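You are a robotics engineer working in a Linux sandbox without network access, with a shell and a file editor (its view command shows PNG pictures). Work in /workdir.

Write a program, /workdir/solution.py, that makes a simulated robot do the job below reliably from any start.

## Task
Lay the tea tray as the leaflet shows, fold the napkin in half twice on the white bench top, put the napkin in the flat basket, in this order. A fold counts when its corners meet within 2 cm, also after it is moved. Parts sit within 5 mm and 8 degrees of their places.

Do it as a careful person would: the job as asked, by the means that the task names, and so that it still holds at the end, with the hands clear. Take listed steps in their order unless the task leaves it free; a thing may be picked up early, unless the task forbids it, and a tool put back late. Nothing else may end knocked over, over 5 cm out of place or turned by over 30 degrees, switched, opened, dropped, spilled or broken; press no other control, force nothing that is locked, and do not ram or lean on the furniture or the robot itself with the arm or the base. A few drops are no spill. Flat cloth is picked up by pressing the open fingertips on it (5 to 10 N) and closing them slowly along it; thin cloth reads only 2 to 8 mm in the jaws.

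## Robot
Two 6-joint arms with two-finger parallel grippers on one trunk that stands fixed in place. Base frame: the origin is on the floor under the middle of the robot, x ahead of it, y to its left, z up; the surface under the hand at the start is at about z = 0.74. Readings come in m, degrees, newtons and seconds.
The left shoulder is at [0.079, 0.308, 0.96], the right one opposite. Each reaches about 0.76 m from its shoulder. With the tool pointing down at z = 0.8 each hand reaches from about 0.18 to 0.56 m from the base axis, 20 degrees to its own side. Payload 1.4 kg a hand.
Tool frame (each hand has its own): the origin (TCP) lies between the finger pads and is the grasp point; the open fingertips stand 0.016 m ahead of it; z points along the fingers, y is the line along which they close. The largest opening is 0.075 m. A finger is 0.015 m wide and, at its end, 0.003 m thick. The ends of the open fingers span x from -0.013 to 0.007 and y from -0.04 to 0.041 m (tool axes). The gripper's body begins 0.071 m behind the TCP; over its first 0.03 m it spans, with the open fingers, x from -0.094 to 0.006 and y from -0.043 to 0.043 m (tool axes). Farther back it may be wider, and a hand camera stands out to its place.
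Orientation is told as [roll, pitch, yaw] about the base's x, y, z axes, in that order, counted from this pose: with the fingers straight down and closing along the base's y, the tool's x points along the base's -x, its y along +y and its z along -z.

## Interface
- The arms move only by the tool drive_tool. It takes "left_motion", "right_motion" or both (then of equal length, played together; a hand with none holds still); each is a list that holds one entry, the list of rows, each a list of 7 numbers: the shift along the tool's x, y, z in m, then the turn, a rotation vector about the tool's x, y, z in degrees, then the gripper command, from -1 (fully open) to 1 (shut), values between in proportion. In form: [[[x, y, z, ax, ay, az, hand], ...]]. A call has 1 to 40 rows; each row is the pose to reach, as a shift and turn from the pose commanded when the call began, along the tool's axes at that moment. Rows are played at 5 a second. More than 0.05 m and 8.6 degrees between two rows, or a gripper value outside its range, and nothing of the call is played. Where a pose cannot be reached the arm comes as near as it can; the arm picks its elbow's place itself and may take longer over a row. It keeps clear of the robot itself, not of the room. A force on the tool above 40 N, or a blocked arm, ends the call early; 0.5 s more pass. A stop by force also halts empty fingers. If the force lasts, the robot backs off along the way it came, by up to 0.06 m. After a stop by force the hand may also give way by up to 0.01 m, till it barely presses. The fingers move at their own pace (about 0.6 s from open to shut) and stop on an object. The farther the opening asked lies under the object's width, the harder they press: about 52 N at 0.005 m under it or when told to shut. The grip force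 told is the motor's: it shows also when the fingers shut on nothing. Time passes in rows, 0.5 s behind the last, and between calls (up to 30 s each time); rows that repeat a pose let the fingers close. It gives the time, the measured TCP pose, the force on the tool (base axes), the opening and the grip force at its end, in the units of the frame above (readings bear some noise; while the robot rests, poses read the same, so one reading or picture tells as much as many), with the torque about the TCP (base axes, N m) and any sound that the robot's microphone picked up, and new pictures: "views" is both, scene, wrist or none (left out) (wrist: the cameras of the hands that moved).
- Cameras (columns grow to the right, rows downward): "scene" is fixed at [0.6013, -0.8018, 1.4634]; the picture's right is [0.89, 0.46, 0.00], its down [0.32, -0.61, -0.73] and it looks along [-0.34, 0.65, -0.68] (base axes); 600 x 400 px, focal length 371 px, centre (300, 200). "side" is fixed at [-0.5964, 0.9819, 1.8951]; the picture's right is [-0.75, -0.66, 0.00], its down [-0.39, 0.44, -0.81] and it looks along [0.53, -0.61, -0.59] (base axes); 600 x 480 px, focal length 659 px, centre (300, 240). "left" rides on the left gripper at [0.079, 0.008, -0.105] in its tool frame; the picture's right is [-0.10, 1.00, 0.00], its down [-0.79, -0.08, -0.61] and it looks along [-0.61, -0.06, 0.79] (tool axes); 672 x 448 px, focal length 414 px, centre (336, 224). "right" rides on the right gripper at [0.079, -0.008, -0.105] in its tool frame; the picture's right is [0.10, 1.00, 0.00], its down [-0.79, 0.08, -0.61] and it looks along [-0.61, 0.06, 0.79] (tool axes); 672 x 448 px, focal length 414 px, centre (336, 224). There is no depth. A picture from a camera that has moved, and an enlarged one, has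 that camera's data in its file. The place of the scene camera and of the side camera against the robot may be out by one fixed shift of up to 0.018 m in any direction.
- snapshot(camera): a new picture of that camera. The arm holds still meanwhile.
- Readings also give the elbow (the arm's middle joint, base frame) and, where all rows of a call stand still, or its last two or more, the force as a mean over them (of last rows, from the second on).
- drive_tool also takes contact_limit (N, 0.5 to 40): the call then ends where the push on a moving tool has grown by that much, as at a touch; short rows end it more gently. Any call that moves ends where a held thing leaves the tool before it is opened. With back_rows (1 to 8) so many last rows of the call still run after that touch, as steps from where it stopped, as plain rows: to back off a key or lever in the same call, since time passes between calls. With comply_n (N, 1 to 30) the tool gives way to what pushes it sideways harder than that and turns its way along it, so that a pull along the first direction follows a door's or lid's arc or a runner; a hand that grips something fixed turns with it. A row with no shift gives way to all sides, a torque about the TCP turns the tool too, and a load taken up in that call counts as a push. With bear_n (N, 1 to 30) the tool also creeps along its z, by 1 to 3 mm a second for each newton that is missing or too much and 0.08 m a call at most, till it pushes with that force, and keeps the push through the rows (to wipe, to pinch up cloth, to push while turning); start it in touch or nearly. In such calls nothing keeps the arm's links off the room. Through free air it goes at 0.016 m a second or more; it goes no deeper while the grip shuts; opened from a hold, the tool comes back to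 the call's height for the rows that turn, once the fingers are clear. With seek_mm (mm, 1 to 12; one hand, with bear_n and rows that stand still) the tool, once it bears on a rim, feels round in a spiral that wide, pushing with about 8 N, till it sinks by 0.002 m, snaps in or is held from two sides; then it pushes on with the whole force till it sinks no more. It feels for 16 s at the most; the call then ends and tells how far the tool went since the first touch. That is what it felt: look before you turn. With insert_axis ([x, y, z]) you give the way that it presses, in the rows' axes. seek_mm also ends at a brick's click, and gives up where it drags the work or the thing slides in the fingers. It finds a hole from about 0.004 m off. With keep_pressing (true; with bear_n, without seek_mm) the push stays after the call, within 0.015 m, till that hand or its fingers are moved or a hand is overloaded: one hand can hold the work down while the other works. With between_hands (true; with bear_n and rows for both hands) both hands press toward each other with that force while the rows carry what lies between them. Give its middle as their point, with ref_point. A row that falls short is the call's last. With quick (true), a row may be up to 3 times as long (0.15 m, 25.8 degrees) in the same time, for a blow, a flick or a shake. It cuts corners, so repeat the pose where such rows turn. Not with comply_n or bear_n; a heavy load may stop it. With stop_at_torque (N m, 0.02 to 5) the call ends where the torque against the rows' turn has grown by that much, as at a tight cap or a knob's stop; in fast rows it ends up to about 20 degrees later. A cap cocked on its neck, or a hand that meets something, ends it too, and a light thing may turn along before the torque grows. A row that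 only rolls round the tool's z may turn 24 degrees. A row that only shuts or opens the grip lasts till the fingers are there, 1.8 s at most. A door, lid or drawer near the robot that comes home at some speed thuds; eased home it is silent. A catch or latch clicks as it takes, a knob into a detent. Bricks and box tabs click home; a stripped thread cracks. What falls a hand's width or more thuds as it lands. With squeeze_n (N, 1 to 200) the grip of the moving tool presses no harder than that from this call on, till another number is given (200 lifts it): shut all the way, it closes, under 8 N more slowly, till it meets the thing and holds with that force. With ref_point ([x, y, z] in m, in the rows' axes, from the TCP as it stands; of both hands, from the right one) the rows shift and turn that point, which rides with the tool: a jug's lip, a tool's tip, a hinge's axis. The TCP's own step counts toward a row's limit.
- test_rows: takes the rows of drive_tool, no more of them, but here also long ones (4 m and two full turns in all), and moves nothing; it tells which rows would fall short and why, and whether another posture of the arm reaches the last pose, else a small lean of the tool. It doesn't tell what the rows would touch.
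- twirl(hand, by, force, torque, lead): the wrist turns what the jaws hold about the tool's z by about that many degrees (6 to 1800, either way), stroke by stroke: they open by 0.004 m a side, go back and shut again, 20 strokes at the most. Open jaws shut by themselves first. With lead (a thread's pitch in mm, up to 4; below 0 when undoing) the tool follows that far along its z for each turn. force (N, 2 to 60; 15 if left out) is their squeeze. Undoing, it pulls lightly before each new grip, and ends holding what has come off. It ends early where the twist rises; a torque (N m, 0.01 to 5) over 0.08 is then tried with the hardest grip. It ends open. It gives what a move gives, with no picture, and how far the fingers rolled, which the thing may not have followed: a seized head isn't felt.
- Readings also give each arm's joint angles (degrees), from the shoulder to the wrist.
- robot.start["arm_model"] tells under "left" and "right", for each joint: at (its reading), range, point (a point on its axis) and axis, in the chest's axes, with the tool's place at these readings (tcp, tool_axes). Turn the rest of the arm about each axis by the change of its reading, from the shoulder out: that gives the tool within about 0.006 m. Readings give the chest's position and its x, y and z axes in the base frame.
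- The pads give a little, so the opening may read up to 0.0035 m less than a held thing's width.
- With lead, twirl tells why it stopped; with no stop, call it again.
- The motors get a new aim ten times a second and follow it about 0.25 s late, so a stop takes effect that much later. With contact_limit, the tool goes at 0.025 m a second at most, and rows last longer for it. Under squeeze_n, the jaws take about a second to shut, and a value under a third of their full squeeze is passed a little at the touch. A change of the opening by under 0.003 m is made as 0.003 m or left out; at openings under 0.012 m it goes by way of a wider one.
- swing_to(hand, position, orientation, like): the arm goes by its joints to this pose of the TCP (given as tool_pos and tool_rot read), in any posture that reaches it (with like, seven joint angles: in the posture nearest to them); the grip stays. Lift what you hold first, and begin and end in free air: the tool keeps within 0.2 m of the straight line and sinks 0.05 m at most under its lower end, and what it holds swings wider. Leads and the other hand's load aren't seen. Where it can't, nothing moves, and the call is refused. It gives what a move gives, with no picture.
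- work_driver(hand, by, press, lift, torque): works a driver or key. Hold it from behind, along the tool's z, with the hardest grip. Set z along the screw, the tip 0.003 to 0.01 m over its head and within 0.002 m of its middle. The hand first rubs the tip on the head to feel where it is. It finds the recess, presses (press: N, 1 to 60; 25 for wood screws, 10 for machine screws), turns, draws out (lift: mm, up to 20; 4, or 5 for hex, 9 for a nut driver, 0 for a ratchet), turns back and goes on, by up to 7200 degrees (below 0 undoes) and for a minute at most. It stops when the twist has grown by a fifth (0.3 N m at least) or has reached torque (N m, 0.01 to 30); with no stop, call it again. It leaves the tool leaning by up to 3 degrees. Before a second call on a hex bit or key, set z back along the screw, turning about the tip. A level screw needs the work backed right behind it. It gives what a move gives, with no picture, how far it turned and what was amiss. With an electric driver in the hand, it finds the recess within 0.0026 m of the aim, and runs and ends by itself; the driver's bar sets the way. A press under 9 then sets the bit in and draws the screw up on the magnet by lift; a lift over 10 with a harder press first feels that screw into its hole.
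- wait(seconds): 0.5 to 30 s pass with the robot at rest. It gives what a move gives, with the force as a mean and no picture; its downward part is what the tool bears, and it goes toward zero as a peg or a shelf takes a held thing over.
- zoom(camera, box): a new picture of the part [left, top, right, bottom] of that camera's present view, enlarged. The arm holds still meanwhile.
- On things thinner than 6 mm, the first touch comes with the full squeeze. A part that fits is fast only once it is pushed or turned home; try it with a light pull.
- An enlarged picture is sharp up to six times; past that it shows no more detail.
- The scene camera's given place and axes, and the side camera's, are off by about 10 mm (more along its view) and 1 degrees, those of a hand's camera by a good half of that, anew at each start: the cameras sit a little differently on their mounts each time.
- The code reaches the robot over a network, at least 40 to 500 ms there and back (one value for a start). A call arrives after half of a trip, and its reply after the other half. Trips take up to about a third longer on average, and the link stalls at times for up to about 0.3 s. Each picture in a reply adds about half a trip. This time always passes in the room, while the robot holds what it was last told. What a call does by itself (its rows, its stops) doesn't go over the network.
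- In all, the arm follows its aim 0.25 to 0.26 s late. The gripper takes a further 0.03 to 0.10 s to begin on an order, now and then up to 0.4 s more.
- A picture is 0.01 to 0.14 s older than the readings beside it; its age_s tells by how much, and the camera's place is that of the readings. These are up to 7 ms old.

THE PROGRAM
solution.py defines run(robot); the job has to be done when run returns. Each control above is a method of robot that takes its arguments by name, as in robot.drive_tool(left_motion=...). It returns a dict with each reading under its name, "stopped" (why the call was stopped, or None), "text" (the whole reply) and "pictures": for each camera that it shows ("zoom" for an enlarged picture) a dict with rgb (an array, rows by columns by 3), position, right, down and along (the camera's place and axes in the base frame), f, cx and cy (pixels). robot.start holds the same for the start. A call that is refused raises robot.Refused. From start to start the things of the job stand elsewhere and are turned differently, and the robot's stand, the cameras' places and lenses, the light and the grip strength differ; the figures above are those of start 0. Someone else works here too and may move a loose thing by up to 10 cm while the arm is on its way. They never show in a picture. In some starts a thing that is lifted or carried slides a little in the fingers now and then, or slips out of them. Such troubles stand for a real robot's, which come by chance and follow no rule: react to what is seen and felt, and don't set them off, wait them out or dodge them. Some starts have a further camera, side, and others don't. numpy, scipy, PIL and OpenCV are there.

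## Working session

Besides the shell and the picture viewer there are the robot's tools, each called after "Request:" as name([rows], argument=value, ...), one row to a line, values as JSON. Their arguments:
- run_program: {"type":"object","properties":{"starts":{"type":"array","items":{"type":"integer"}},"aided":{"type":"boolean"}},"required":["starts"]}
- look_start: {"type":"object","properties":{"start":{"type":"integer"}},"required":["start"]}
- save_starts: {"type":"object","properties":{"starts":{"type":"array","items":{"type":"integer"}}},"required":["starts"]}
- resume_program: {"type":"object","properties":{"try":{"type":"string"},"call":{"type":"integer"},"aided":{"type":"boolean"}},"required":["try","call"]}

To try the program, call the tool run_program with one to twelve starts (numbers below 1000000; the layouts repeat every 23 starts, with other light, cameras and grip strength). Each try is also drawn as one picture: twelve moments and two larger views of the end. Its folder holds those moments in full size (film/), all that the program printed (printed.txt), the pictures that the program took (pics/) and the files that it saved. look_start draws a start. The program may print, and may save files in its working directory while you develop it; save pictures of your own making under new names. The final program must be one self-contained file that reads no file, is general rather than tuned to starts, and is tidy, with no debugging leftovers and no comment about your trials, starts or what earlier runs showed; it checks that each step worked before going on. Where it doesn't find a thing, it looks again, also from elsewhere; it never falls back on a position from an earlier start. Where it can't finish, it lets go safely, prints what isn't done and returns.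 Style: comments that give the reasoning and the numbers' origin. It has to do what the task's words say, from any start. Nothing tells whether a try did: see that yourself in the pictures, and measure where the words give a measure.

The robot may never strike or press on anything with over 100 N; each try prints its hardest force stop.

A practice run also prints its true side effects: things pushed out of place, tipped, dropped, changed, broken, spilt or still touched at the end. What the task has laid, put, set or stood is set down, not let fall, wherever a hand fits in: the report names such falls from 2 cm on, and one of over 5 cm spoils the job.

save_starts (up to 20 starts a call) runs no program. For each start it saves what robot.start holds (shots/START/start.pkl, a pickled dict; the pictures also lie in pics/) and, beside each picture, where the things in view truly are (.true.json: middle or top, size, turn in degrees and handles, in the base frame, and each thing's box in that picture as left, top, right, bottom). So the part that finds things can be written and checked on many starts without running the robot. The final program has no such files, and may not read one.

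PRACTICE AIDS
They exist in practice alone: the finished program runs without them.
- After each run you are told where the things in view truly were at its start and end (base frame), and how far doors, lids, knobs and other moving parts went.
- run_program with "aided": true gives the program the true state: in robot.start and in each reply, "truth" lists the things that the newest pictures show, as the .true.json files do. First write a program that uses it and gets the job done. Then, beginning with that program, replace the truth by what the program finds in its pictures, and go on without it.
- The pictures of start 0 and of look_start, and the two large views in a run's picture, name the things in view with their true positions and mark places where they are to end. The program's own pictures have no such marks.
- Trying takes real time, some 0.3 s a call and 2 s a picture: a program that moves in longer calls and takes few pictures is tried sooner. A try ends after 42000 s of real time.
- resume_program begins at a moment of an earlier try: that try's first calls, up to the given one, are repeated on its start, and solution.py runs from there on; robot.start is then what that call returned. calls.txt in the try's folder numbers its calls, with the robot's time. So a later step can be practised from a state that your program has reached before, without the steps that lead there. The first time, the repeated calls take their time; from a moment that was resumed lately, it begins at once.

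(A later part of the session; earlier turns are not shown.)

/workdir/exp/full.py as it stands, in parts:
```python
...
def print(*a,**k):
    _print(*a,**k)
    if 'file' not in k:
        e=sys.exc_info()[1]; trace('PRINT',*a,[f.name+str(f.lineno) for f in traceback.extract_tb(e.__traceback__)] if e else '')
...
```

```bash
cd /workdir && cp -r src old/src_053 && cp solution.py old/solution_053.py && cat judge.py && cat > j053.txt <<'EOF'
322 0.309 0.223 -93 0.361 0.243 -93 0.354 0.145 -97 0.256 0.302 0.249 0.227 0.244 0.15 0.349 0.267 0.341 -0.369 0.745 0.345 -0.38 0.746 0.345 -0.376 0.745 0.339 -0.383 0.748
323 0.345 0.298 -93 0.397 0.317 -93 0.392 0.221 -94 0.29 0.377 0.287 0.302 0.282 0.228 0.382 0.34 0.4 -0.304 0.747 0.397 -0.305 0.746 0.397 -0.304 0.745 0.401 -0.313 0.748
324 0.367 0.387 -87 0.416 0.413 -86 0.42 0.317 -88 0.306 0.459 0.312 0.31 0.307 0.385 0.399 0.433 0.427 -0.191 0.746 0.424 -0.19 0.745 0.425 -0.191 0.744 0.431 -0.207 0.767
325 0.308 0.285 -87 0.357 0.312 -86 0.362 0.214 -88 0.246 0.358 0.256 0.206 0.249 0.282 0.343 0.332 0.411 -0.29 0.746 0.406 -0.284 0.745 0.414 -0.287 0.745 0.405 -0.296 0.747
326 0.308 0.239 -96 0.357 0.255 -96 0.351 0.159 -97 0.257 0.319 0.243 0.171 0.252 0.245 0.343 0.279 0.346 -0.309 0.746 0.347 -0.315 0.746 0.347 -0.314 0.745 0.342 -0.318 0.747
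327 0.364 0.256 -90 0.413 0.278 -90 0.413 0.182 -93 0.306 0.331 0.307 0.256 0.305 0.18 0.396 0.301 0.418 -0.283 0.746 0.418 -0.287 0.746 0.423 -0.287 0.745 0.417 -0.294 0.747
328 0.322 0.469 88 0.27 0.448 88 0.273 0.545 86 0.381 0.541 0.38 0.468 0.376 0.393 0.281 0.424 0.422 -0.123 0.745 0.42 -0.128 0.746 0.422 -0.126 0.745 0.419 -0.131 0.755
329 0.285 0.219 -83 0.33 0.246 -82 0.343 0.15 -85 0.216 0.287 0.238 0.139 0.228 0.213 0.314 0.265 0.35 -0.347 0.746 0.351 -0.353 0.746 0.352 -0.351 0.745 0.346 -0.355 0.75
330 0.321 0.421 -77 0.364 0.456 -78 0.388 0.359 -77 0.248 0.482 0.263 0.407 0.28 0.336 0.348 0.474 0.372 -0.268 0.745 0.353 -0.261 0.746 0.362 -0.262 0.745 0.358 -0.269 0.747
331 0.347 0.134 -180 0.37 0.086 179 0.273 0.082 -179 0.421 0.191 0.346 0.193 0.272 0.192 0.391 0.099 0.378 -0.373 0.745 0.377 -0.383 0.745 0.379 -0.389 0.745 0.368 -0.379 0.747
332 0.298 0.346 -91 0.351 0.367 -91 0.348 0.272 -94 0.24 0.421 0.238 0.349 0.236 0.272 0.339 0.391 0.357 -0.21 0.746 0.36 -0.213 0.745 0.363 -0.219 0.745 0.361 -0.224 0.747
333 0.373 0.486 86 0.326 0.467 85 0.33 0.563 88 0.437 0.557 0.43 0.483 0.426 0.409 0.341 0.444 0.333 -0.207 0.746 0.339 -0.216 0.746 0.339 -0.209 0.745 0.336 -0.219 0.747
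EOF
python3 judge.py < j053.txt
```

```text
# judge.py < pasted 'start N' + 'at the end' lines
import sys,re,numpy as np
RINGS=np.array([[-.045,.035],[.075,.05],[-.075,-.058],[0,-.058],[.075,-.058]])
R=lambda d:(lambda a:np.array([[np.cos(a),-np.sin(a)],[np.sin(a),np.cos(a)]]))(np.radians(d))
for l in sys.stdin:
    w=l.split()
    if not w: continue
    n,v=w[0],np.array(w[1:],float); tray=v[:3]; loc=lambda p:(np.array(p)-tray[:2])@R(tray[2]); o=[]
    pot,tin,cups,st=v[3:6],v[6:9],v[9:15].reshape(3,2),v[15:17]
    wr=lambda a:(a+180)%360-180
    o+=['pot',((loc(st)-RINGS[0])*1e3).round(1),wr(pot[2]-tray[2]),'tin',((loc(tin[:2])-RINGS[1])*1e3).round(1),wr(tin[2]-tray[2])]
    o+=['cups',*[round(min(np.linalg.norm(loc(c)-r) for r in RINGS[2:])*1e3,1) for c in cups]]
    C=v[17:].reshape(4,-1); o+=['corners',round(np.linalg.norm(C[:,None]-C,axis=2).max()*1e3,1)]
    print(n,*o)
322 pot [-1.   2.6] 0.0 tin [ 0.5 -1. ] -4.0 cups 1.5 2.3 3.4 corners 14.5
323 pot [ 1.1 -0.2] 0.0 tin [-0.6  1. ] -1.0 cups 1.5 1.0 2.2 corners 10.3
324 pot [ 0.7 -0.6] 1.0 tin [-2.3 -0.7] -1.0 cups 0.9 1.4 2.3 corners 28.7
325 pot [-0.1  2.4] 1.0 tin [-1.3  0.2] -1.0 cups 1.1 2.3 1.1 corners 12.9
326 pot [ 1.6 -4.4] 0.0 tin [0.1 1.1] -1.0 cups 1.3 0.7 1.7 corners 9.9
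327 pot [ 0. -3.] 0.0 tin [-1. -1.] -3.0 cups 0.0 1.0 1.4 corners 11.1
328 pot [-1.4  4.4] 0.0 tin [-0.8  1.6] -2.0 cups 1.8 1.0 1.7 corners 13.2
329 pot [ 2.9 -0.6] 1.0 tin [ 0.6 -0.8] -2.0 cups 2.4 2.1 1.2 corners 9.8
330 pot [-0.6  3.2] -1.0 tin [0.5 1.3] 0.0 cups 1.0 1.8 1.8 corners 20.3
331 pot [1. 0.] -1.0 tin [-1.  2.] 1.0 cups 1.4 1.4 0.0 corners 16.0
332 pot [-0.7  5.2] 0.0 tin [-1.9  1.3] -3.0 cups 1.7 2.8 2.7 corners 14.6
333 pot [ 0.9 -6. ] -1.0 tin [-1.2 -1.7] 2.0 cups 0.9 1.4 1.9 corners 12.4
```

```bash
cd /workdir && ls -ld --time-style=full-iso runs/053_start*/film.png | awk '{print $7,$9}'; for s in 322 324 330 332 333; do grep '=====' runs/053_start$s/trace.txt | tr '\n' ';'; echo; done; python3 - <<'EOF'
import numpy as np
R=lambda d:(lambda a:np.array([[np.cos(a),-np.sin(a)],[np.sin(a),np.cos(a)]]))(np.radians(d))
rows=[np.array(l.split(),float) for l in open('j053.txt')]
off=np.array([(r[4:6]-r[16:18])@R(r[6]) for r in rows]); print(off.mean(0),off.std(0))
for r in rows:
    ax=r[4:6]-R(r[6])@off.mean(0); print(int(r[0]),(((ax-r[1:3])@R(r[3])-[-.045,.035])*1e3).round(1))
EOF
```

```text
00:00:00.000000000 runs/053_start322/film.png
00:00:00.000000000 runs/053_start323/film.png
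00:00:00.000000000 runs/053_start324/film.png
00:00:00.000000000 runs/053_start325/film.png
00:00:00.000000000 runs/053_start326/film.png
00:00:00.000000000 runs/053_start327/film.png
00:00:00.000000000 runs/053_start328/film.png
00:00:00.000000000 runs/053_start329/film.png
00:00:00.000000000 runs/053_start330/film.png
00:00:00.000000000 runs/053_start331/film.png
00:00:00.000000000 runs/053_start332/film.png
00:00:00.000000000 runs/053_start333/film.png
0 ===== survey clock 0 real 0;57 ===== tray clock 145 real 569;329 ===== fold clock 600 real 2108;431 ===== away clock 841 real 3790;463 ===== even clock 910 real 4407;501 ===== end clock 968 real 4898;
0 ===== survey clock 0 real 0;57 ===== tray clock 136 real 559;423 ===== fold clock 694 real 2524;527 ===== away clock 927 real 4065;574 ===== even clock 1018 real 4900;641 ===== end clock 1112 real 5743;
0 ===== survey clock 0 real 0;57 ===== tray clock 129 real 552;446 ===== fold clock 709 real 2629;555 ===== away clock 944 real 4175;589 ===== even clock 1010 real 4790;610 ===== end clock 1038 real 4998;
0 ===== survey clock 0 real 0;57 ===== tray clock 147 real 601;413 ===== fold clock 798 real 2863;517 ===== away clock 1050 real 4664;559 ===== even clock 1142 real 5600;585 ===== end clock 1182 real 5844;
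0 ===== survey clock 0 real 0;57 ===== tray clock 154 real 578;442 ===== fold clock 856 real 2982;557 ===== away clock 1151 real 5051;600 ===== even clock 1246 real 5919;609 ===== end clock 1262 real 5960;
[0.02206094 0.01422141] [0.00109252 0.00194673]
322 [0.2 1.7]
323 [1.2 1.7]
324 [-0.2  0.7]
325 [-1.2  0.7]
326 [ 1.9 -2.2]
327 [ 0.9 -0.2]
328 [0.1 2. ]
329 [ 1.9 -1.6]
330 [-1.7  0.9]
331 [-0.3 -0.8]
332 [1.  3.4]
333 [ 0.5 -3.3]
```

```bash
cd /workdir && cat src/70_tray.py
```

```text
# ---------------------------------------------------------------- laying the tray

# Where a part belongs: on a ring of the tray, or at `offset` from the foot of its `host`, the teapot.
# `turned` parts must also face the way the tray does. It waits `hover` above that and is let go at `drop`.
Seat = namedtuple('Seat', 'ring turned host offset hover drop', defaults=(0, False, None, 0, 0.028, 0.0))
TEAPOT_SEAT = Seat(0, turned=True)
Hold = namedtuple('Hold', 'cost axes')
Hop = namedtuple('Hop', 'cost arm pick_axes spot put_axes')

YAWS = rad(np.arange(0, 360, 15))
TILTS = (0, 8, 16, 24, 32, 40, 46, 52, 58, 64)
# Seen at a slant, an error in height shows as one in place; so a part is seated by a steep hand.
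STEEP_TILTS = TILTS[:4]
HOVER = 0.065
CARRY_STEP = 0.022
# How far a part may sit off in the fingers (ahead, sideways, up): the jaws centre it, but it can swing between them.
IN_HAND = np.array([0.004, 0.001, 0.004, 0.02, 0.06, 0.05])


def seat_pose(room, part, seat):
    """The part as it is to stand in the end."""
    place = seat.host.place + seat.offset if seat.host else room.tray.ring(seat.ring)
    return Part(part.kind, place, room.tray.axes if seat.turned else about_z(part.yaw))


def grip_place(part, axes):
    return part.at(part.kind.grip.height * UP) - part.kind.grip.ahead * axes[:, 2]


def open_for(part, margin=0.012):
    return min(FULL_GAP, part.kind.grip.width + 2 * margin)


def holds(room, arm, part, pose, tilts, gap, near=(), rise=0.0):
    """The ways in which an arm can hold a part at a pose and `rise` above it, by tilt and yaw in the part's frame."""
    kept = room.parts
    room.parts = room.others(part) + [pose]
    clearance = room.gauge(arm, [pose, *near], alone=True)
    room.parts = kept
    found = {}
    for tilt, (index, yaw) in product(tilts, enumerate(YAWS)):
        axes = hand_axes(pose.yaw + yaw, rad(tilt))
        place = grip_place(pose, axes)
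        there = arm.solve(place, axes)
        before = None if there is None else arm.solve(place - HOVER * axes[:, 2], axes, there)
        if before is None or rise and arm.solve(place + rise * UP, axes, there) is None:
            continue
        space = min(clearance(q, gap) for q in (there, (there + before) / 2, before))
        if space > 0.003:
            slack = min(np.minimum(q - arm.low, arm.high - q).min() for q in (there, before))
            found[tilt, index] = Hold(tilt / 30 + 150 * max(0, 0.016 - space) + 8 * max(0, 0.25 - slack)
                                      + 2 * max(0, EASY_ELBOW - arm.elbow(there)) + 0.15 * abs(there[5]), axes)
    return found


def best_hop(room, arm, part, picks, spot, tilts, turned, near=()):
    """The best way to take the part to a spot with one of these holds, or None."""
    puts = holds(room, arm, part, spot, sorted({tilt for tilt, _ in picks} & set(tilts)), open_for(part, 0.005), near, 0.05)
    hops = [Hop(pick.cost + put.cost + 0.1 * abs(turn_of(put.axes @ pick.axes.T)[2]), arm, pick.axes, spot, put.axes)
            for (tilt, yaw), pick in picks.items() for (put_tilt, put_yaw), put in puts.items()
            if tilt == put_tilt and (yaw == put_yaw or not turned)]
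    return min(hops, key=lambda hop: hop.cost, default=None)


def free_spots(room, part, arm):
    """Places on the bench where a part can wait for the left hand, the handiest first."""
    spots = np.insert(grid_over([0.29, -0.16], [0.54, 0.6], 0.03).reshape(-1, 2), 2, BENCH, axis=1)
    space = np.min([np.linalg.norm((spots - other.place)[:, :2], axis=1) - other.kind.shape.radius
                    for other in room.others(part)]
                   + [(abs(thing.local(spots)[:, :2]) - half).max(axis=1)
                      for thing, half in ((room.tray, TRAY_HALF), (room.basket, BASKET_HALF))], axis=0) - part.kind.shape.radius
    carry = np.linalg.norm(spots - part.place, axis=1)
    reach = np.array([[one.bearing(spot)[1] for one in (room.body.left, arm)] for spot in spots])
    cost = carry + 6 * np.maximum(reach - [0.42, 0.52], 0).sum(axis=1) + 10 * np.maximum(0.08 - space, 0)
    return [spots[i] for i in np.argsort(cost) if space[i] > 0.03 and carry[i] > 0.05]


def plan_hop(room, part, seat):
    """The next move of a part (None if there is none), and whether it ends in the seat or only on the way there."""
    if off_tray(room, part.place):
        part.place = at_height(part.place, BENCH)
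    # At the low knob of the lid, a greater tilt than 46 degrees brings the hand's camera down to the bench.
    tilts = [tilt for tilt in TILTS if tilt <= 46 or part.kind is not LID]
    picks = {arm: holds(room, arm, part, part, tilts, open_for(part), hosts(room, seat)) for arm in room.body.arms}
    goal = seat_pose(room, part, seat)
    hops = [best_hop(room, arm, part, picks[arm], goal, STEEP_TILTS, seat.turned, hosts(room, seat)) for arm in picks]
    hops = [hop for hop in hops if hop]
    if hops and min(hop.cost for hop in hops) < 4.5:
        return min(hops, key=lambda hop: hop.cost), True
    for arm in sorted(picks, key=lambda arm: min((hold.cost for hold in picks[arm].values()), default=np.inf)):
        for place in free_spots(room, part, arm)[:24:4] if picks[arm] else ():
            hop = best_hop(room, arm, part, picks[arm], Part(part.kind, place, about_z(part.yaw)), TILTS, False)
            if hop:
                return hop, False
    return (hops[0], True) if hops else (None, False)


def hosts(room, seat):
    """The parts that something in this seat rests on."""
    return [part for part in room.parts if seat.host and part.kind in (TEAPOT, STRAINER)
            and apart(part.place, seat.host.place) < 0.01]


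def glide(room, arm, place, axes, step=0.015, **options):
    """Move the hand in a straight line."""
    track = straight(arm, arm.goal, place, axes)
    if track is None:
        raise Trouble(f'the {arm.side} arm does not reach that far')
    room.follow(arm, track, step, **options)


def set_jaws(room, arm, gap, **options):
    room.body.play({arm: [arm.goal] * 2}, {arm: gap}, **options)


def as_seen(room, part):
    """What shows of a part, and the parts that may hide it: on the teapot just its top, which nothing hides."""
    if part.place[2] < TRAY_FLOOR + 0.015:
        return part, room.others(part)
    return Part(FLANGE if part.kind is STRAINER else part.kind, part.place, part.axes), []


def look_at(room, view, part, shift, height):
    """Correct a standing part's place by a fresh picture; False if it is not about there."""
    shown, others = as_seen(room, part)
    seen = shown.fitted(view, standing(part.kind, shift, height), others, reach=shift)
    if seen.score < 0.7:
        found = search_parts(part.kind, view, part.place - 0.045, part.place + 0.045, part.place[2], others)
        seen = max(found + [seen], key=lambda one: one.score)
    trace('look', part.kind.name, round(seen.score, 2), ((seen.place - part.place) * 1e3).round(1))
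    # Seen from low down, the lid's dome mirrors the bench, and half of its outline is lost.
    if seen.score < (0.3 if part.kind is LID else 0.5):
        return False
    if part.kind is TIN:
        seen.axes = part.axes
        room.label_known &= apart(seen.place, part.place) < 0.012
        room.note_label(seen, view, others)
    part.become(seen)
    return True


def find_again(room, part):
    """Look for a part: where it should be, then round that place, then all over the bench and the tray."""
    room.unknown = 0.08
    try:
        near = looks_at(room, part.middle, (0, 45, -45), 5, 0.3)
        views = list(islice(near, 1))
        if views and look_at(room, views[0], part, 0.012, 0.004):
            return
        room.label_known &= part.kind is not TIN
        levels = (*WORK_AREA, BENCH), (room.tray.place - 0.16, room.tray.place + 0.16, TRAY_FLOOR)
        for looks in (None, OVERVIEW[:4], OVERVIEW[4:]):
            views += looks_everywhere(room, looks) if looks else near
            found = [one for level in levels for one in agreed_parts(part.kind, views, *level, room.others(part))]
            if found and max(one.score for one in found) > 0.55:
                part.become(max(found, key=lambda one: one.score))
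                return
    finally:
        room.unknown = 0.0
    raise Trouble(f'the {part.kind.name} is not to be seen')


def find_label(room, tin):
    """Look at the tin from its sides till an edge of the label is seen."""
    if not room.label_known:
        for view in looks_at(room, tin.middle, (60, -60, 0, 100, -100), 20, 0.24):
            seek_label(room, tin, view)
            if room.label_known:
                break


def pick_up(room, part, hop):
    """Take a part and lift it a little; False if it turns out to stand elsewhere."""
    arm, axes, gap, planned = hop.arm, hop.pick_axes, open_for(part), part.place
    room.park(room.body.other(arm))
    hover = arm.solve(grip_place(part, axes) - HOVER * axes[:, 2], axes)
    if hover is None or not room.go(arm, hover, gap, [part]):
        raise Trouble(f'no clear way to the {part.kind.name}')
    if not look_at(room, room.body.look(arm), part, 0.012, 0.004):
        raise Trouble(f'the {part.kind.name} is not where it was')
    if apart(part.place, planned) > 0.025:
        return False
    glide(room, arm, grip_place(part, axes) - 0.035 * axes[:, 2], axes)
    room.body.settle([arm], 0.0015, 2)
    planned = part.place
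    if not look_at(room, room.body.look(arm), part, 0.006, 0.003) or apart(part.place, planned) > 0.01:
        raise Trouble(f'the {part.kind.name} is not where it was')
    glide(room, arm, grip_place(part, axes), axes, 0.006)
    room.body.settle([arm], 0.001, 3)
    set_jaws(room, arm, 0.0, squeeze_n=part.kind.grip.squeeze)
    place, axes = arm.pose()
    trace('grip', part.kind.name, arm.gap, ((place - grip_place(part, axes)) * 1e3).round(1))
    # The jaws have drawn the part to their middle.
    part.place = part.place + axes[:, 1] * (axes[:, 1] @ (place - grip_place(part, axes)))
    arm.load, arm.held = part, ((part.place - place) @ axes, axes.T @ part.axes)
    arm.way_back = hop._replace(spot=copy(part), put_axes=hop.pick_axes)
    check_grip(arm)
    room.follow(arm, lifted(arm, arm.goal, place[2] + Seat().hover), 0.012)
    # Unless the command makes up for it, the load drags the hand down by as much as half of that height.
    room.body.settle([arm], 0.003, 3)
    return True


def check_grip(arm):
    """The pads give by up to 3.5 mm, so the opening reads that much under the width."""
    if not -0.007 < arm.gap - arm.load.kind.grip.width < 0.003:
        raise Trouble(f'the {arm.load.kind.name} is not in the fingers')


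def carried(arm, q=None):
    place, axes = arm.pose(q)
    return Part(arm.load.kind, place + axes @ arm.held[0], axes @ arm.held[1])


def look_at_load(room, arm):
    """Measure how the part sits in the fingers, as it may have slid or swung; gives the picture."""
    check_grip(arm)
    view, expected, (place, axes) = room.body.look(arm), carried(arm), arm.pose()
    leeway = IN_HAND * [1, 1, 1, 1, 1, 1 if expected.kind is TEAPOT else 0.02]
    frame = about_z(heading(axes[:, 1]) - np.pi / 2)

    def fitted(swing, slide):
        swung = turn(rad(swing) * frame[:, 1])
        guess = Part(expected.kind, place + swung @ (expected.place + slide * UP - place), swung @ expected.axes)
        return guess.fitted(view, leeway, reach=0.005, frame=frame)
    # From above, a leaning part looks much like an upright one; so another guess must fit clearly better.
    seen = fitted(0, 0)
    for poor, swings, slides in ((0.7, [0], (-0.008, 0.008, -0.016)), (0.48, (25, -25, 50, -50), (0, -0.012))):
        if seen.score < poor:
            other = max((fitted(*guess) for guess in product(swings, slides)), key=lambda one: one.score)
            seen = other if other.score > seen.score + 0.15 else seen
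    trace('load', round(seen.score, 2), ((seen.place - expected.place) * 1e3).round(1),
          np.degrees(turn_of(seen.axes @ expected.axes.T)).round(1))
    if seen.score > 0.45:
        if seen.kind is TIN:
            room.note_label(seen, view)
        place, axes = arm.pose(view.q)
        arm.held = (seen.place - place) @ axes, axes.T @ seen.axes
    arm.load.become(carried(arm))
    return view


def hand_for(arm, place, axes, yaw=None):
    """The tool pose, near these axes, that has the held part upright at a place (and facing `yaw`)."""
    axes = arm.upright(axes)
    if yaw is not None:
        axes = about_z(wrapped(yaw - heading(axes @ arm.held[1][:, 0]))) @ axes
    return place - axes @ arm.held[0], axes


def check_swing(arm, axes):
    """The room round a planned hold allows the hand to make up for about 12 degrees."""
    if np.linalg.norm(turn_of(arm.upright(axes) @ axes.T)) > rad(12):
        raise Trouble(f'the {arm.load.kind.name} has swung in the fingers')


def seat_in(room, view, part, seat):
    """Where this picture shows the seat, which takes the arm's remaining error out; None if it does not tell."""
    if seat.host:
        covers = [Part(FLANGE, other.place) for other in hosts(room, seat) if other.kind is STRAINER and other is not part]
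        seen = seat.host.fitted(view, standing(TEAPOT, 0.005, 0.0015), [part, *covers], reach=0.005)
        trace('host', round(seen.score, 2), ((seen.place - seat.host.place) * 1e3).round(1))
        return seen.place + seat.offset if seen.score > 0.3 else None
    for shown in (view.without(room.parts, 1), view):
        with suppress(Trouble):
            seen = room.tray.sight(shown, np.array([0.005, 0.005, 0.0015, 0.005, 0.005, 0.008])).seen
            place = view.place + view.axes @ seen.axes.T @ (room.tray.local(room.tray.ring(seat.ring)) - seen.place)
            trace('ring', ((place - room.tray.ring(seat.ring)) * 1e3).round(1), '' if shown is not view else 'bare')
            # Parts that hide the rings can mislead the fit; it then misses the known height too.
            if abs(place[2] - TRAY_FLOOR) < 0.008:
                return place
    trace('ring unseen')
    return None


def put_down(room, part, hop, seat, wary=False):
    """Carry the held part low over the bench to a spot, or to its seat, and set it down there.

    If `wary`, it gives up on a seat that does not show within the arm's own error, 7 mm, of where it should be.
    """
    arm, place, axes = hop.arm, hop.spot.place, hop.put_axes
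    yaw = hop.spot.yaw if seat and seat.turned else None
    hover, drop = (seat.hover, seat.drop) if seat else (Seat().hover, 0.0)
    look_at_load(room, arm)
    check_swing(arm, axes)
    # Till it has seen a ring the arm may be 8 mm off, so it first makes for the side that has the most room.
    sides = [0] + [0.008 * flat(way) for way in YAWS[::3] if seat and not seat.host]
    goals = [arm.solve(*hand_for(arm, place + side + hover * UP, axes, yaw)) for side in sides]
    goal = max((goal for goal in goals if goal is not None), key=partial(room.gauge(arm), gap=arm.gap), default=None)
    track = None if goal is None else room.route(arm, goal, arm.gap)
    if not track:
        raise Trouble(f'no clear way for the {part.kind.name}')
    room.follow(arm, track, CARRY_STEP)
    # Over a seat the hand looks, comes nearer, and looks again.
    for height in (hover - 0.007 if seat.host else 0.010,) * 2 if seat else (0.010,):
        view = look_at_load(room, arm)
        check_swing(arm, axes)
        seen = seat and seat_in(room, view, part, seat)
        place = place if seen is None else seen
        glide(room, arm, *hand_for(arm, place + height * UP, axes, yaw))
        room.body.settle([arm], 0.0008, 3)
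    if seat and (wary or seat.host) and place is hop.spot.place or wary and apart(place, hop.spot.place) > 0.007:
        raise Trouble(f'the place of the {part.kind.name} is not where it was')
    trace('before', ((carried(arm).place - place) * 1e3).round(1))
    # The joints' friction leads the hand astray on the way down, so it is set right once more just short of the end.
    glide(room, arm, *hand_for(arm, place + (drop + 0.004) * UP, axes, yaw), 0.005)
    room.body.settle([arm], 0.0008, 2)
    glide(room, arm, *hand_for(arm, place + drop * UP, axes, yaw), 0.004)
    trace('down', ((carried(arm).place - place) * 1e3).round(1), arm.force)
    release(room, arm, hop.spot.place[2])


def release(room, arm, level):
    """Open the fingers a little and draw them off the part, which then stands on that level."""
    part, (place, axes) = arm.load, arm.pose(arm.goal)
    part.become(Part(part.kind, at_height(carried(arm).place, level), about_z(carried(arm).yaw)))
    set_jaws(room, arm, open_for(part, 0.005))
    arm.load = None
    glide(room, arm, place - HOVER * axes[:, 2], axes)


def sits_right(room, part, seat, views, share):
    """Whether the first of these pictures that shows part and seat has it within a share of the task's tolerance."""
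    view = goal = None
    for view in views:
        goal = seat_in(room, view, part, seat)
        if goal is not None:
            break
    if goal is None:
        if not view or sum(not off_tray(room, other.place) for other in room.parts) < 5:
            raise Trouble(f'the place of the {part.kind.name} is not to be seen')
        # A full tray hides its rings. Then the arm's own error, up to 7 mm, comes on top of the tolerance.
        goal, share = seat_pose(room, part, seat).place, share + 1.4
    shown, others = as_seen(room, part)

    def fitted(lean):
        leeway = np.array([0.005, 0.005, 0.001, lean, lean, 0.1 if part.kind is TEAPOT else 1e-3])
        return Part(shown.kind, goal, part.axes).fitted(view, leeway, others, reach=0.005)
    seen = fitted(0.04 if seat.host else 1e-3)
    if seen.score < 0.4:
        trace('CHECK', part.kind.name, round(seen.score, 2))
        raise Trouble(f'the {part.kind.name} is not in its place')
    part.become(Part(part.kind, seat_pose(room, part, seat).place + seen.place - goal, about_z(seen.yaw)))
    if part.kind is TIN:
        room.label_known = False
        seek_label(room, part, view)
        find_label(room, part)
    # A cup leans by about 9 degrees where its narrow foot has come down on the ring; the fit tells two thirds of that.
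    leaning, scale = (fitted(0.1), 1.5) if part.kind is CUP else (seen, 1.0)
    off, lean = apart(seen.place, goal), scale * np.degrees(np.arccos(min(1.0, leaning.axes[2, 2])))
    askew = abs(np.degrees(wrapped(part.yaw - room.tray.yaw))) * seat.turned
    trace('CHECK', part.kind.name, round(seen.score, 2), ((seen.place - goal) * 1e3).round(1), round(lean, 1), round(askew, 1))
    # The task allows 5 mm and 8 degrees. The teapot's neck centres what lies level in it.
    return max(off / 0.005, lean / 8, askew / 8) < (0.9 if seat.host else share)


def way_down(room, arm):
    """A hop that stands the load upright, however it now sits in the fingers: where it came from, or else on a free spot."""
    back, clearance = arm.way_back, room.gauge(arm, alone=True)
    for place, yaw in product([back.spot.place] + free_spots(room, arm.load, arm)[:24:4], sorted(wrapped(YAWS), key=abs)):
        tool_place, axes = hand_for(arm, place, about_z(yaw) @ back.put_axes)
        postures = [arm.solve(tool_place + by, axes) for by in (0, Seat().hover * UP, -HOVER * axes[:, 2])]
        if all(q is not None for q in postures) and clearance(postures[0], open_for(arm.load, 0.005)) > 0.002:
            return back._replace(spot=Part(arm.load.kind, place), put_axes=axes)
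    raise Trouble(f'there is no place to stand the {arm.load.kind.name} on')


def put_back(room, arm):
    """Stand a held part somewhere safe or, failing that, set it down where it is."""
    try:
        check_grip(arm)
        put_down(room, arm.load, way_down(room, arm), None)
    except Trouble:
        if arm.load:
            foot, (place, axes) = carried(arm).place, arm.pose()
            level = TRAY_FLOOR if (abs(room.tray.local(foot)[:2]) < TRAY_HALF).all() else BENCH
            with suppress(Trouble):
                if arm.gap > 0.5 * arm.load.kind.grip.width:
                    glide(room, arm, place - (foot[2] - level) * UP, axes, 0.005, contact_limit=18)
            release(room, arm, level)


def back_off(room):
    """After trouble: set down what is still held, and draw both hands up."""
    for arm in room.body.arms:
        room.body.renew_aim(arm)
        if arm.load:
            put_back(room, arm)
        room.follow(arm, lifted(arm, arm.goal, BENCH + 0.13), 0.02)


def draw_near(room, part):
    """Hook the shut fingers over the lid's knob and draw it toward the robot.

    With its camera to one side the hand can lean farther, and so reach farther, than it can for a grip.
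    """
    arm = min(room.body.arms, key=lambda arm: arm.bearing(part.place)[1])
    way, clearance = arm.bearing(part.place)[0], room.gauge(arm, [part], alone=True, touching=True)
    # With the fingertips here, the lower finger's back rests on the knob's far edge, 10 mm from its end.
    hook = 0.017 * flat(way) + 0.025 * UP
    for lean, spin in product((58, 62, 66, 70), (90, -90)) if part.kind is LID else ():
        pinch = Pinch(arm, part.place + hook, way, rad(lean), 0.0, rad(spin))
        q = pinch.posture()
        if q is not None and arm.elbow(q) > TIGHT_ELBOW and clearance(q, 0.0) > 0.002:
            break
    else:
        raise Trouble(f'no hand can get hold of the {part.kind.name}')
    room.park(room.body.other(arm))
    hover(room, pinch.backed(0.06), 0.04)
    room.body.settle([arm], 0.002, 2)
    if not look_at(room, room.body.look(arm), part, 0.012, 0.004):
        raise Trouble('the lid is not where it was')
    pinch = pinch._replace(tips=part.place + hook)
    change_jaws(room, [pinch.backed(0.04).shifted(0.012 * UP)], 0.0)
    move(room, [raised([pinch], 0.012)], 0.008)
    room.body.settle([arm], 0.0015, 3)
    move(room, [[pinch]], 0.004)
    move(room, [[pinch]], rows=5, pushes={arm: np.linspace(0.5, 2.5, 5)})
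    trace('hook', lean, (arm.tips() - pinch.tips) * 1e3, arm.force, np.degrees(arm.q[2]))
    move(room, [[pinch.shifted(-0.06 * flat(way))]], 0.005, pushes={arm: 2.5})
    trace('drawn', (arm.tips() - arm.pinch.tips) * 1e3, arm.force)
    move(room, [[arm.pinch]], rows=5, pushes={arm: np.linspace(2, 0, 5)})
    move(room, [raised([arm.pinch], 0.03)], 0.008)
    part.place = part.place - 0.055 * flat(way)


def close_looks(room, part):
    return looks_at(room, part.middle, (0, 50, -50), 0, 0.24)


def check_seat(room, part, seat, share):
    """See that a part is still in its seat, or bring it back with what it holds."""
    inside = [other for other in room.others(part) if apart(other.place, part.place) < 0.01]
    room.parts = [other for other in room.parts if other not in inside]
    try:
        with suppress(Trouble):
            if sits_right(room, part, seat, close_looks(room, part), share):
                return
        bring(room, part, seat, 2)
    finally:
        for other in inside:
            other.place = at_height(part.place, other.place[2])
        room.parts += inside


def bring(room, part, seat, seatings=0):
    """Move a part to its seat, hop by hop, till a picture shows it sitting right; less is asked after more seatings."""
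    troubles, lost, views = 0, False, []
    for _ in range(14):
        try:
            if lost:
                back_off(room)
                was_moved(room, room.tray)
                find_again(room, part)
                if seat.host and part.place[2] < TRAY_RIM:
                    check_seat(room, seat.host, TEAPOT_SEAT, 1.0)
            lost = False
            if views or np.linalg.norm(part.place - seat_pose(room, part, seat).place) < 0.012:
                seatings += 1
                if sits_right(room, part, seat, chain(views, close_looks(room, part)), min(0.55 + 0.12 * seatings, 0.9)):
                    return
            if part.kind is TIN:
                find_label(room, part)
            hop, final = plan_hop(room, part, seat)
            if not hop:
                draw_near(room, part)
                lost = True
                continue
            trace('HOP', part.kind.name, hop.arm.side, final, round(hop.cost, 1), hop.spot.place.round(3),
                  [(int(np.degrees(heading(a[:, 1]))) - 90, int(np.degrees(np.arccos(-a[2, 2])) + .5)) for a in (hop.pick_axes, hop.put_axes)])
            views = []
            if pick_up(room, part, hop):
                # The seat may have been moved, unless the tray has just been looked at after trouble.
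                put_down(room, part, hop, seat if final else None, final and not troubles)
                views = [room.body.look(hop.arm)] if final else []
        except Trouble as trouble:
            print(f'Trying again: {trouble}.')
            troubles, lost, views = troubles + 1, True, []
            if troubles > 5:
                break
    raise Trouble(f'the {part.kind.name} could not be put in its place')


def lay_tray(room):
    """The leaflet's steps: teapot, strainer, lid, tin, and the three cups."""
    teapot, tin, *cups, lid, strainer = room.parts
    bring(room, teapot, TEAPOT_SEAT)
    # The flange (35 mm up) rests on the neck (66 mm); the fingertips reach 8 mm below it.
    bring(room, strainer, Seat(host=teapot, offset=0.031 * UP, hover=0.046, drop=0.009))
    # The lid's rim (6 mm up) rests on the flange's top (36.5 mm).
    bring(room, lid, Seat(host=teapot, offset=strainer.place - teapot.place + 0.0305 * UP, hover=0.02))
    # The cups go from the left to the right, so that none has to be carried over another.
    cups.sort(key=lambda cup: -cup.place[1])
    rings = sorted((2, 3, 4), key=lambda ring: -room.tray.ring(ring)[1])
    rest = [(tin, Seat(1, turned=True)), *zip(cups, map(Seat, rings))]
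    for part, seat in rest:
        bring(room, part, seat)
    # A later part may have nudged an earlier one. On the full tray the pictures are some 2 mm less sure,
    # and 5 mm at the teapot, whose rim the lid covers.
    trace('FINAL')
    check_seat(room, teapot, TEAPOT_SEAT, 2.0)
    for part, seat in rest[:-1]:
        check_seat(room, part, seat, 1.3)
```

```bash
cd /workdir && for r in 051_start299 051_start306 051_start313; do grep '===== end' runs/$r/trace.txt; done; for s in 322 323 324 325 326 327 328 329 330 331 332 333; do grep '===== end' runs/053_start$s/trace.txt; done; for s in 324 330; do echo == $s; sed -n '/===== away/,$p' runs/053_start$s/trace.txt | cut -c1-220; done; echo == 332; grep -n -A16 'HOP tin' runs/053_start332/trace.txt | cut -c1-200; grep -A30 FINAL runs/053_start332/trace.txt | cut -c1-200 | head -20
```

```text
601 ===== end clock 1038 real 4226
506 ===== end clock 1041 real 3488
563 ===== end clock 992 real 4219
501 ===== end clock 968 real 4898
593 ===== end clock 1203 real 5760
641 ===== end clock 1112 real 5743
596 ===== end clock 1138 real 5635
553 ===== end clock 984 real 5018
605 ===== end clock 1051 real 5337
684 ===== end clock 1230 real 6449
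501 ===== end clock 880 real 4571
610 ===== end clock 1038 real 4998
582 ===== end clock 1033 real 5593
585 ===== end clock 1182 real 5844
609 ===== end clock 1262 real 5960
== 324
527 ===== away clock 927 real 4065
530 LANDMARK Basket [1.2,-0.1,-0.8] 0.1
530 packet 75.0 75.0 150
547 slow 12.2
548 slow 12.2
549 slow 12.2
550 slow 12.2
554 slow 2.0
558 slow 2.0
562 gripped 75.0 1.8
564 entry 75.0 1.8
566 in 75.0 1.8
570 LANDMARK Basket [0.1,-0.3,0.8] 0.1
574 CLOTH [0.175,0.155] [0.358,-0.273,0.74] -3 1.0
574 ===== even clock 1018 real 4900
576 corners 75.0 74.6 -1-1 r [7,16]
576 tuck 60 4 10
590 corners 75.0 74.8 -1-1 r [3,8]
592 corners 75.0 74.8 -1+1 r [39,-12]
592 tuck 0 18 0
605 corners 75.0 75.0 -1+1 r [28,-10]
605 tuck 0 18 10
620 corners 75.0 74.8 -1+1 r [18,-8]
620 tuck 0 18 10
634 corners 75.0 74.8 -1+1 r [-1,6]
636 corners 75.0 74.8 -1-1 r [-7,0]
636 PRINT All done. 
641 basket 75.0 74.8
641 ===== end clock 1112 real 5743
== 330
555 ===== away clock 944 real 4175
558 LANDMARK Basket [0.2,-0.9,1.9] 0.2
558 packet 74.9 74.9 150
573 slow 3.2
577 gripped 74.9 2.6
579 entry 74.9 2.2
581 in 74.9 2.2
585 LANDMARK Basket [-1.3,-0.4,3.] 0.2
589 CLOTH [0.149,0.155] [0.282,-0.329,0.74] -10 1.0
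589 ===== even clock 1010 real 4790
591 corners 74.9 74.6 -1-1 r [11,12]
591 tuck 57 4 0
603 corners 74.9 74.9 -1-1 r [7,4]
605 corners 74.9 74.9 -1+1 r [0,4]
605 PRINT All done. 
610 basket 74.9 74.9
610 ===== end clock 1038 real 4998
== 332
63:187 HOP tin left False 3.6 [0.5,0.32,0.74] [(-4, 46), (26, 46)]
64-189 look tin 0.99 [-6.4,0.2,-0.1]
65-193 look tin 0.95 [-1.,-0.5,-1.1]
66-196 grip tin 0.0442 [-0.7,-0.1,0.6]
67-200 load 1.0 [-0.4,-0.2,0.5] [-0.1,2.3,0.]
68-202 load 1.0 [0.6,-0.1,0.5] [-0.2,-0.,-0.]
69-205 before [0.8,-0.6,10.3]
70-209 down [-3.1,0.1,-0.9] [-2.6,0.2,1.9]
71:215 HOP tin left True 1.0 [0.345,0.271,0.748] [(-48, 0), (88, 0)]
72-217 look tin 0.68 [3.2,-3.,-1.2]
73-221 look tin 0.73 [0.8,0.4,1.4]
74-226 grip tin 0.0442 [0.5,1.1,0.9]
75-230 load 0.82 [-1.2,1.6,1.] [-0.3,-0.2,0.]
76-232 load 0.97 [0.6,-0.5,1.1] [0.2,0.2,0.]
77-232 ring [0.,1.6,0.4] 
78-235 load 0.94 [-1.1,-5.6,2.4] [-4.3,1.5,-0.]
79-235 ring [0.5,1.4,1.6] 
80-237 before [0.8,0.,10.5]
81-241 down [-0.,-3.6,4.3] [-0.3,0.2,8.4]
82-244 ring [-1.,1.2,-0.] 
83-254 CHECK tin 0.61 [0.8,-0.6,2.4] 0.0 0.0
84-254 HOP cup left True 0.7 [0.242,0.424,0.748] [(44, 0), (44, 0)]
85-256 look cup 0.78 [-1.8,-6.3,-5.4]
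86-260 look cup 0.79 [0.1,-3.4,5.7]
87-265 grip cup 0.0532 [3.4,-1.3,0.3]
395 FINAL
397 ring [-0.6,2.4,3.7] bare
397 CHECK teapot 0.65 [4.3,-2.4,-1.1] 0.0 0.3
399 ring [0.6,-1.9,3.3] bare
409 CHECK tin 0.69 [0.7,-1.8,0.6] 0.0 0.0
411 ring [1.9,3.6,-0.3] 
411 CHECK cup 0.9 [-0.6,-1.1,1.4] 2.0 0.0
413 ring [0.7,0.2,0.9] bare
413 CHECK cup 0.89 [0.3,1.8,0.6] 0.4 0.0
413 ===== fold clock 798 real 2863
420 CLOTH [0.309,0.315] [0.378,0.004,0.74] -2 1.0
420 flat 75.0 75.0 126
420 SHEET [0.3,0.032,0.74] 16 31.8
430 slow 2.1 1.9
432 pinched 1.9 1.8
437 laid 1.9 1.8
446 CLOTH [0.154,0.309] [0.423,-0.093,0.74] 16 1.0
448 corners 74.8 75.0 +1+1 r [-3,2]
451 corners 74.8 75.0 -1+1 l [6,2]
454 LANDMARK Basket [0.6,-1.5,2.3] 0.3
```

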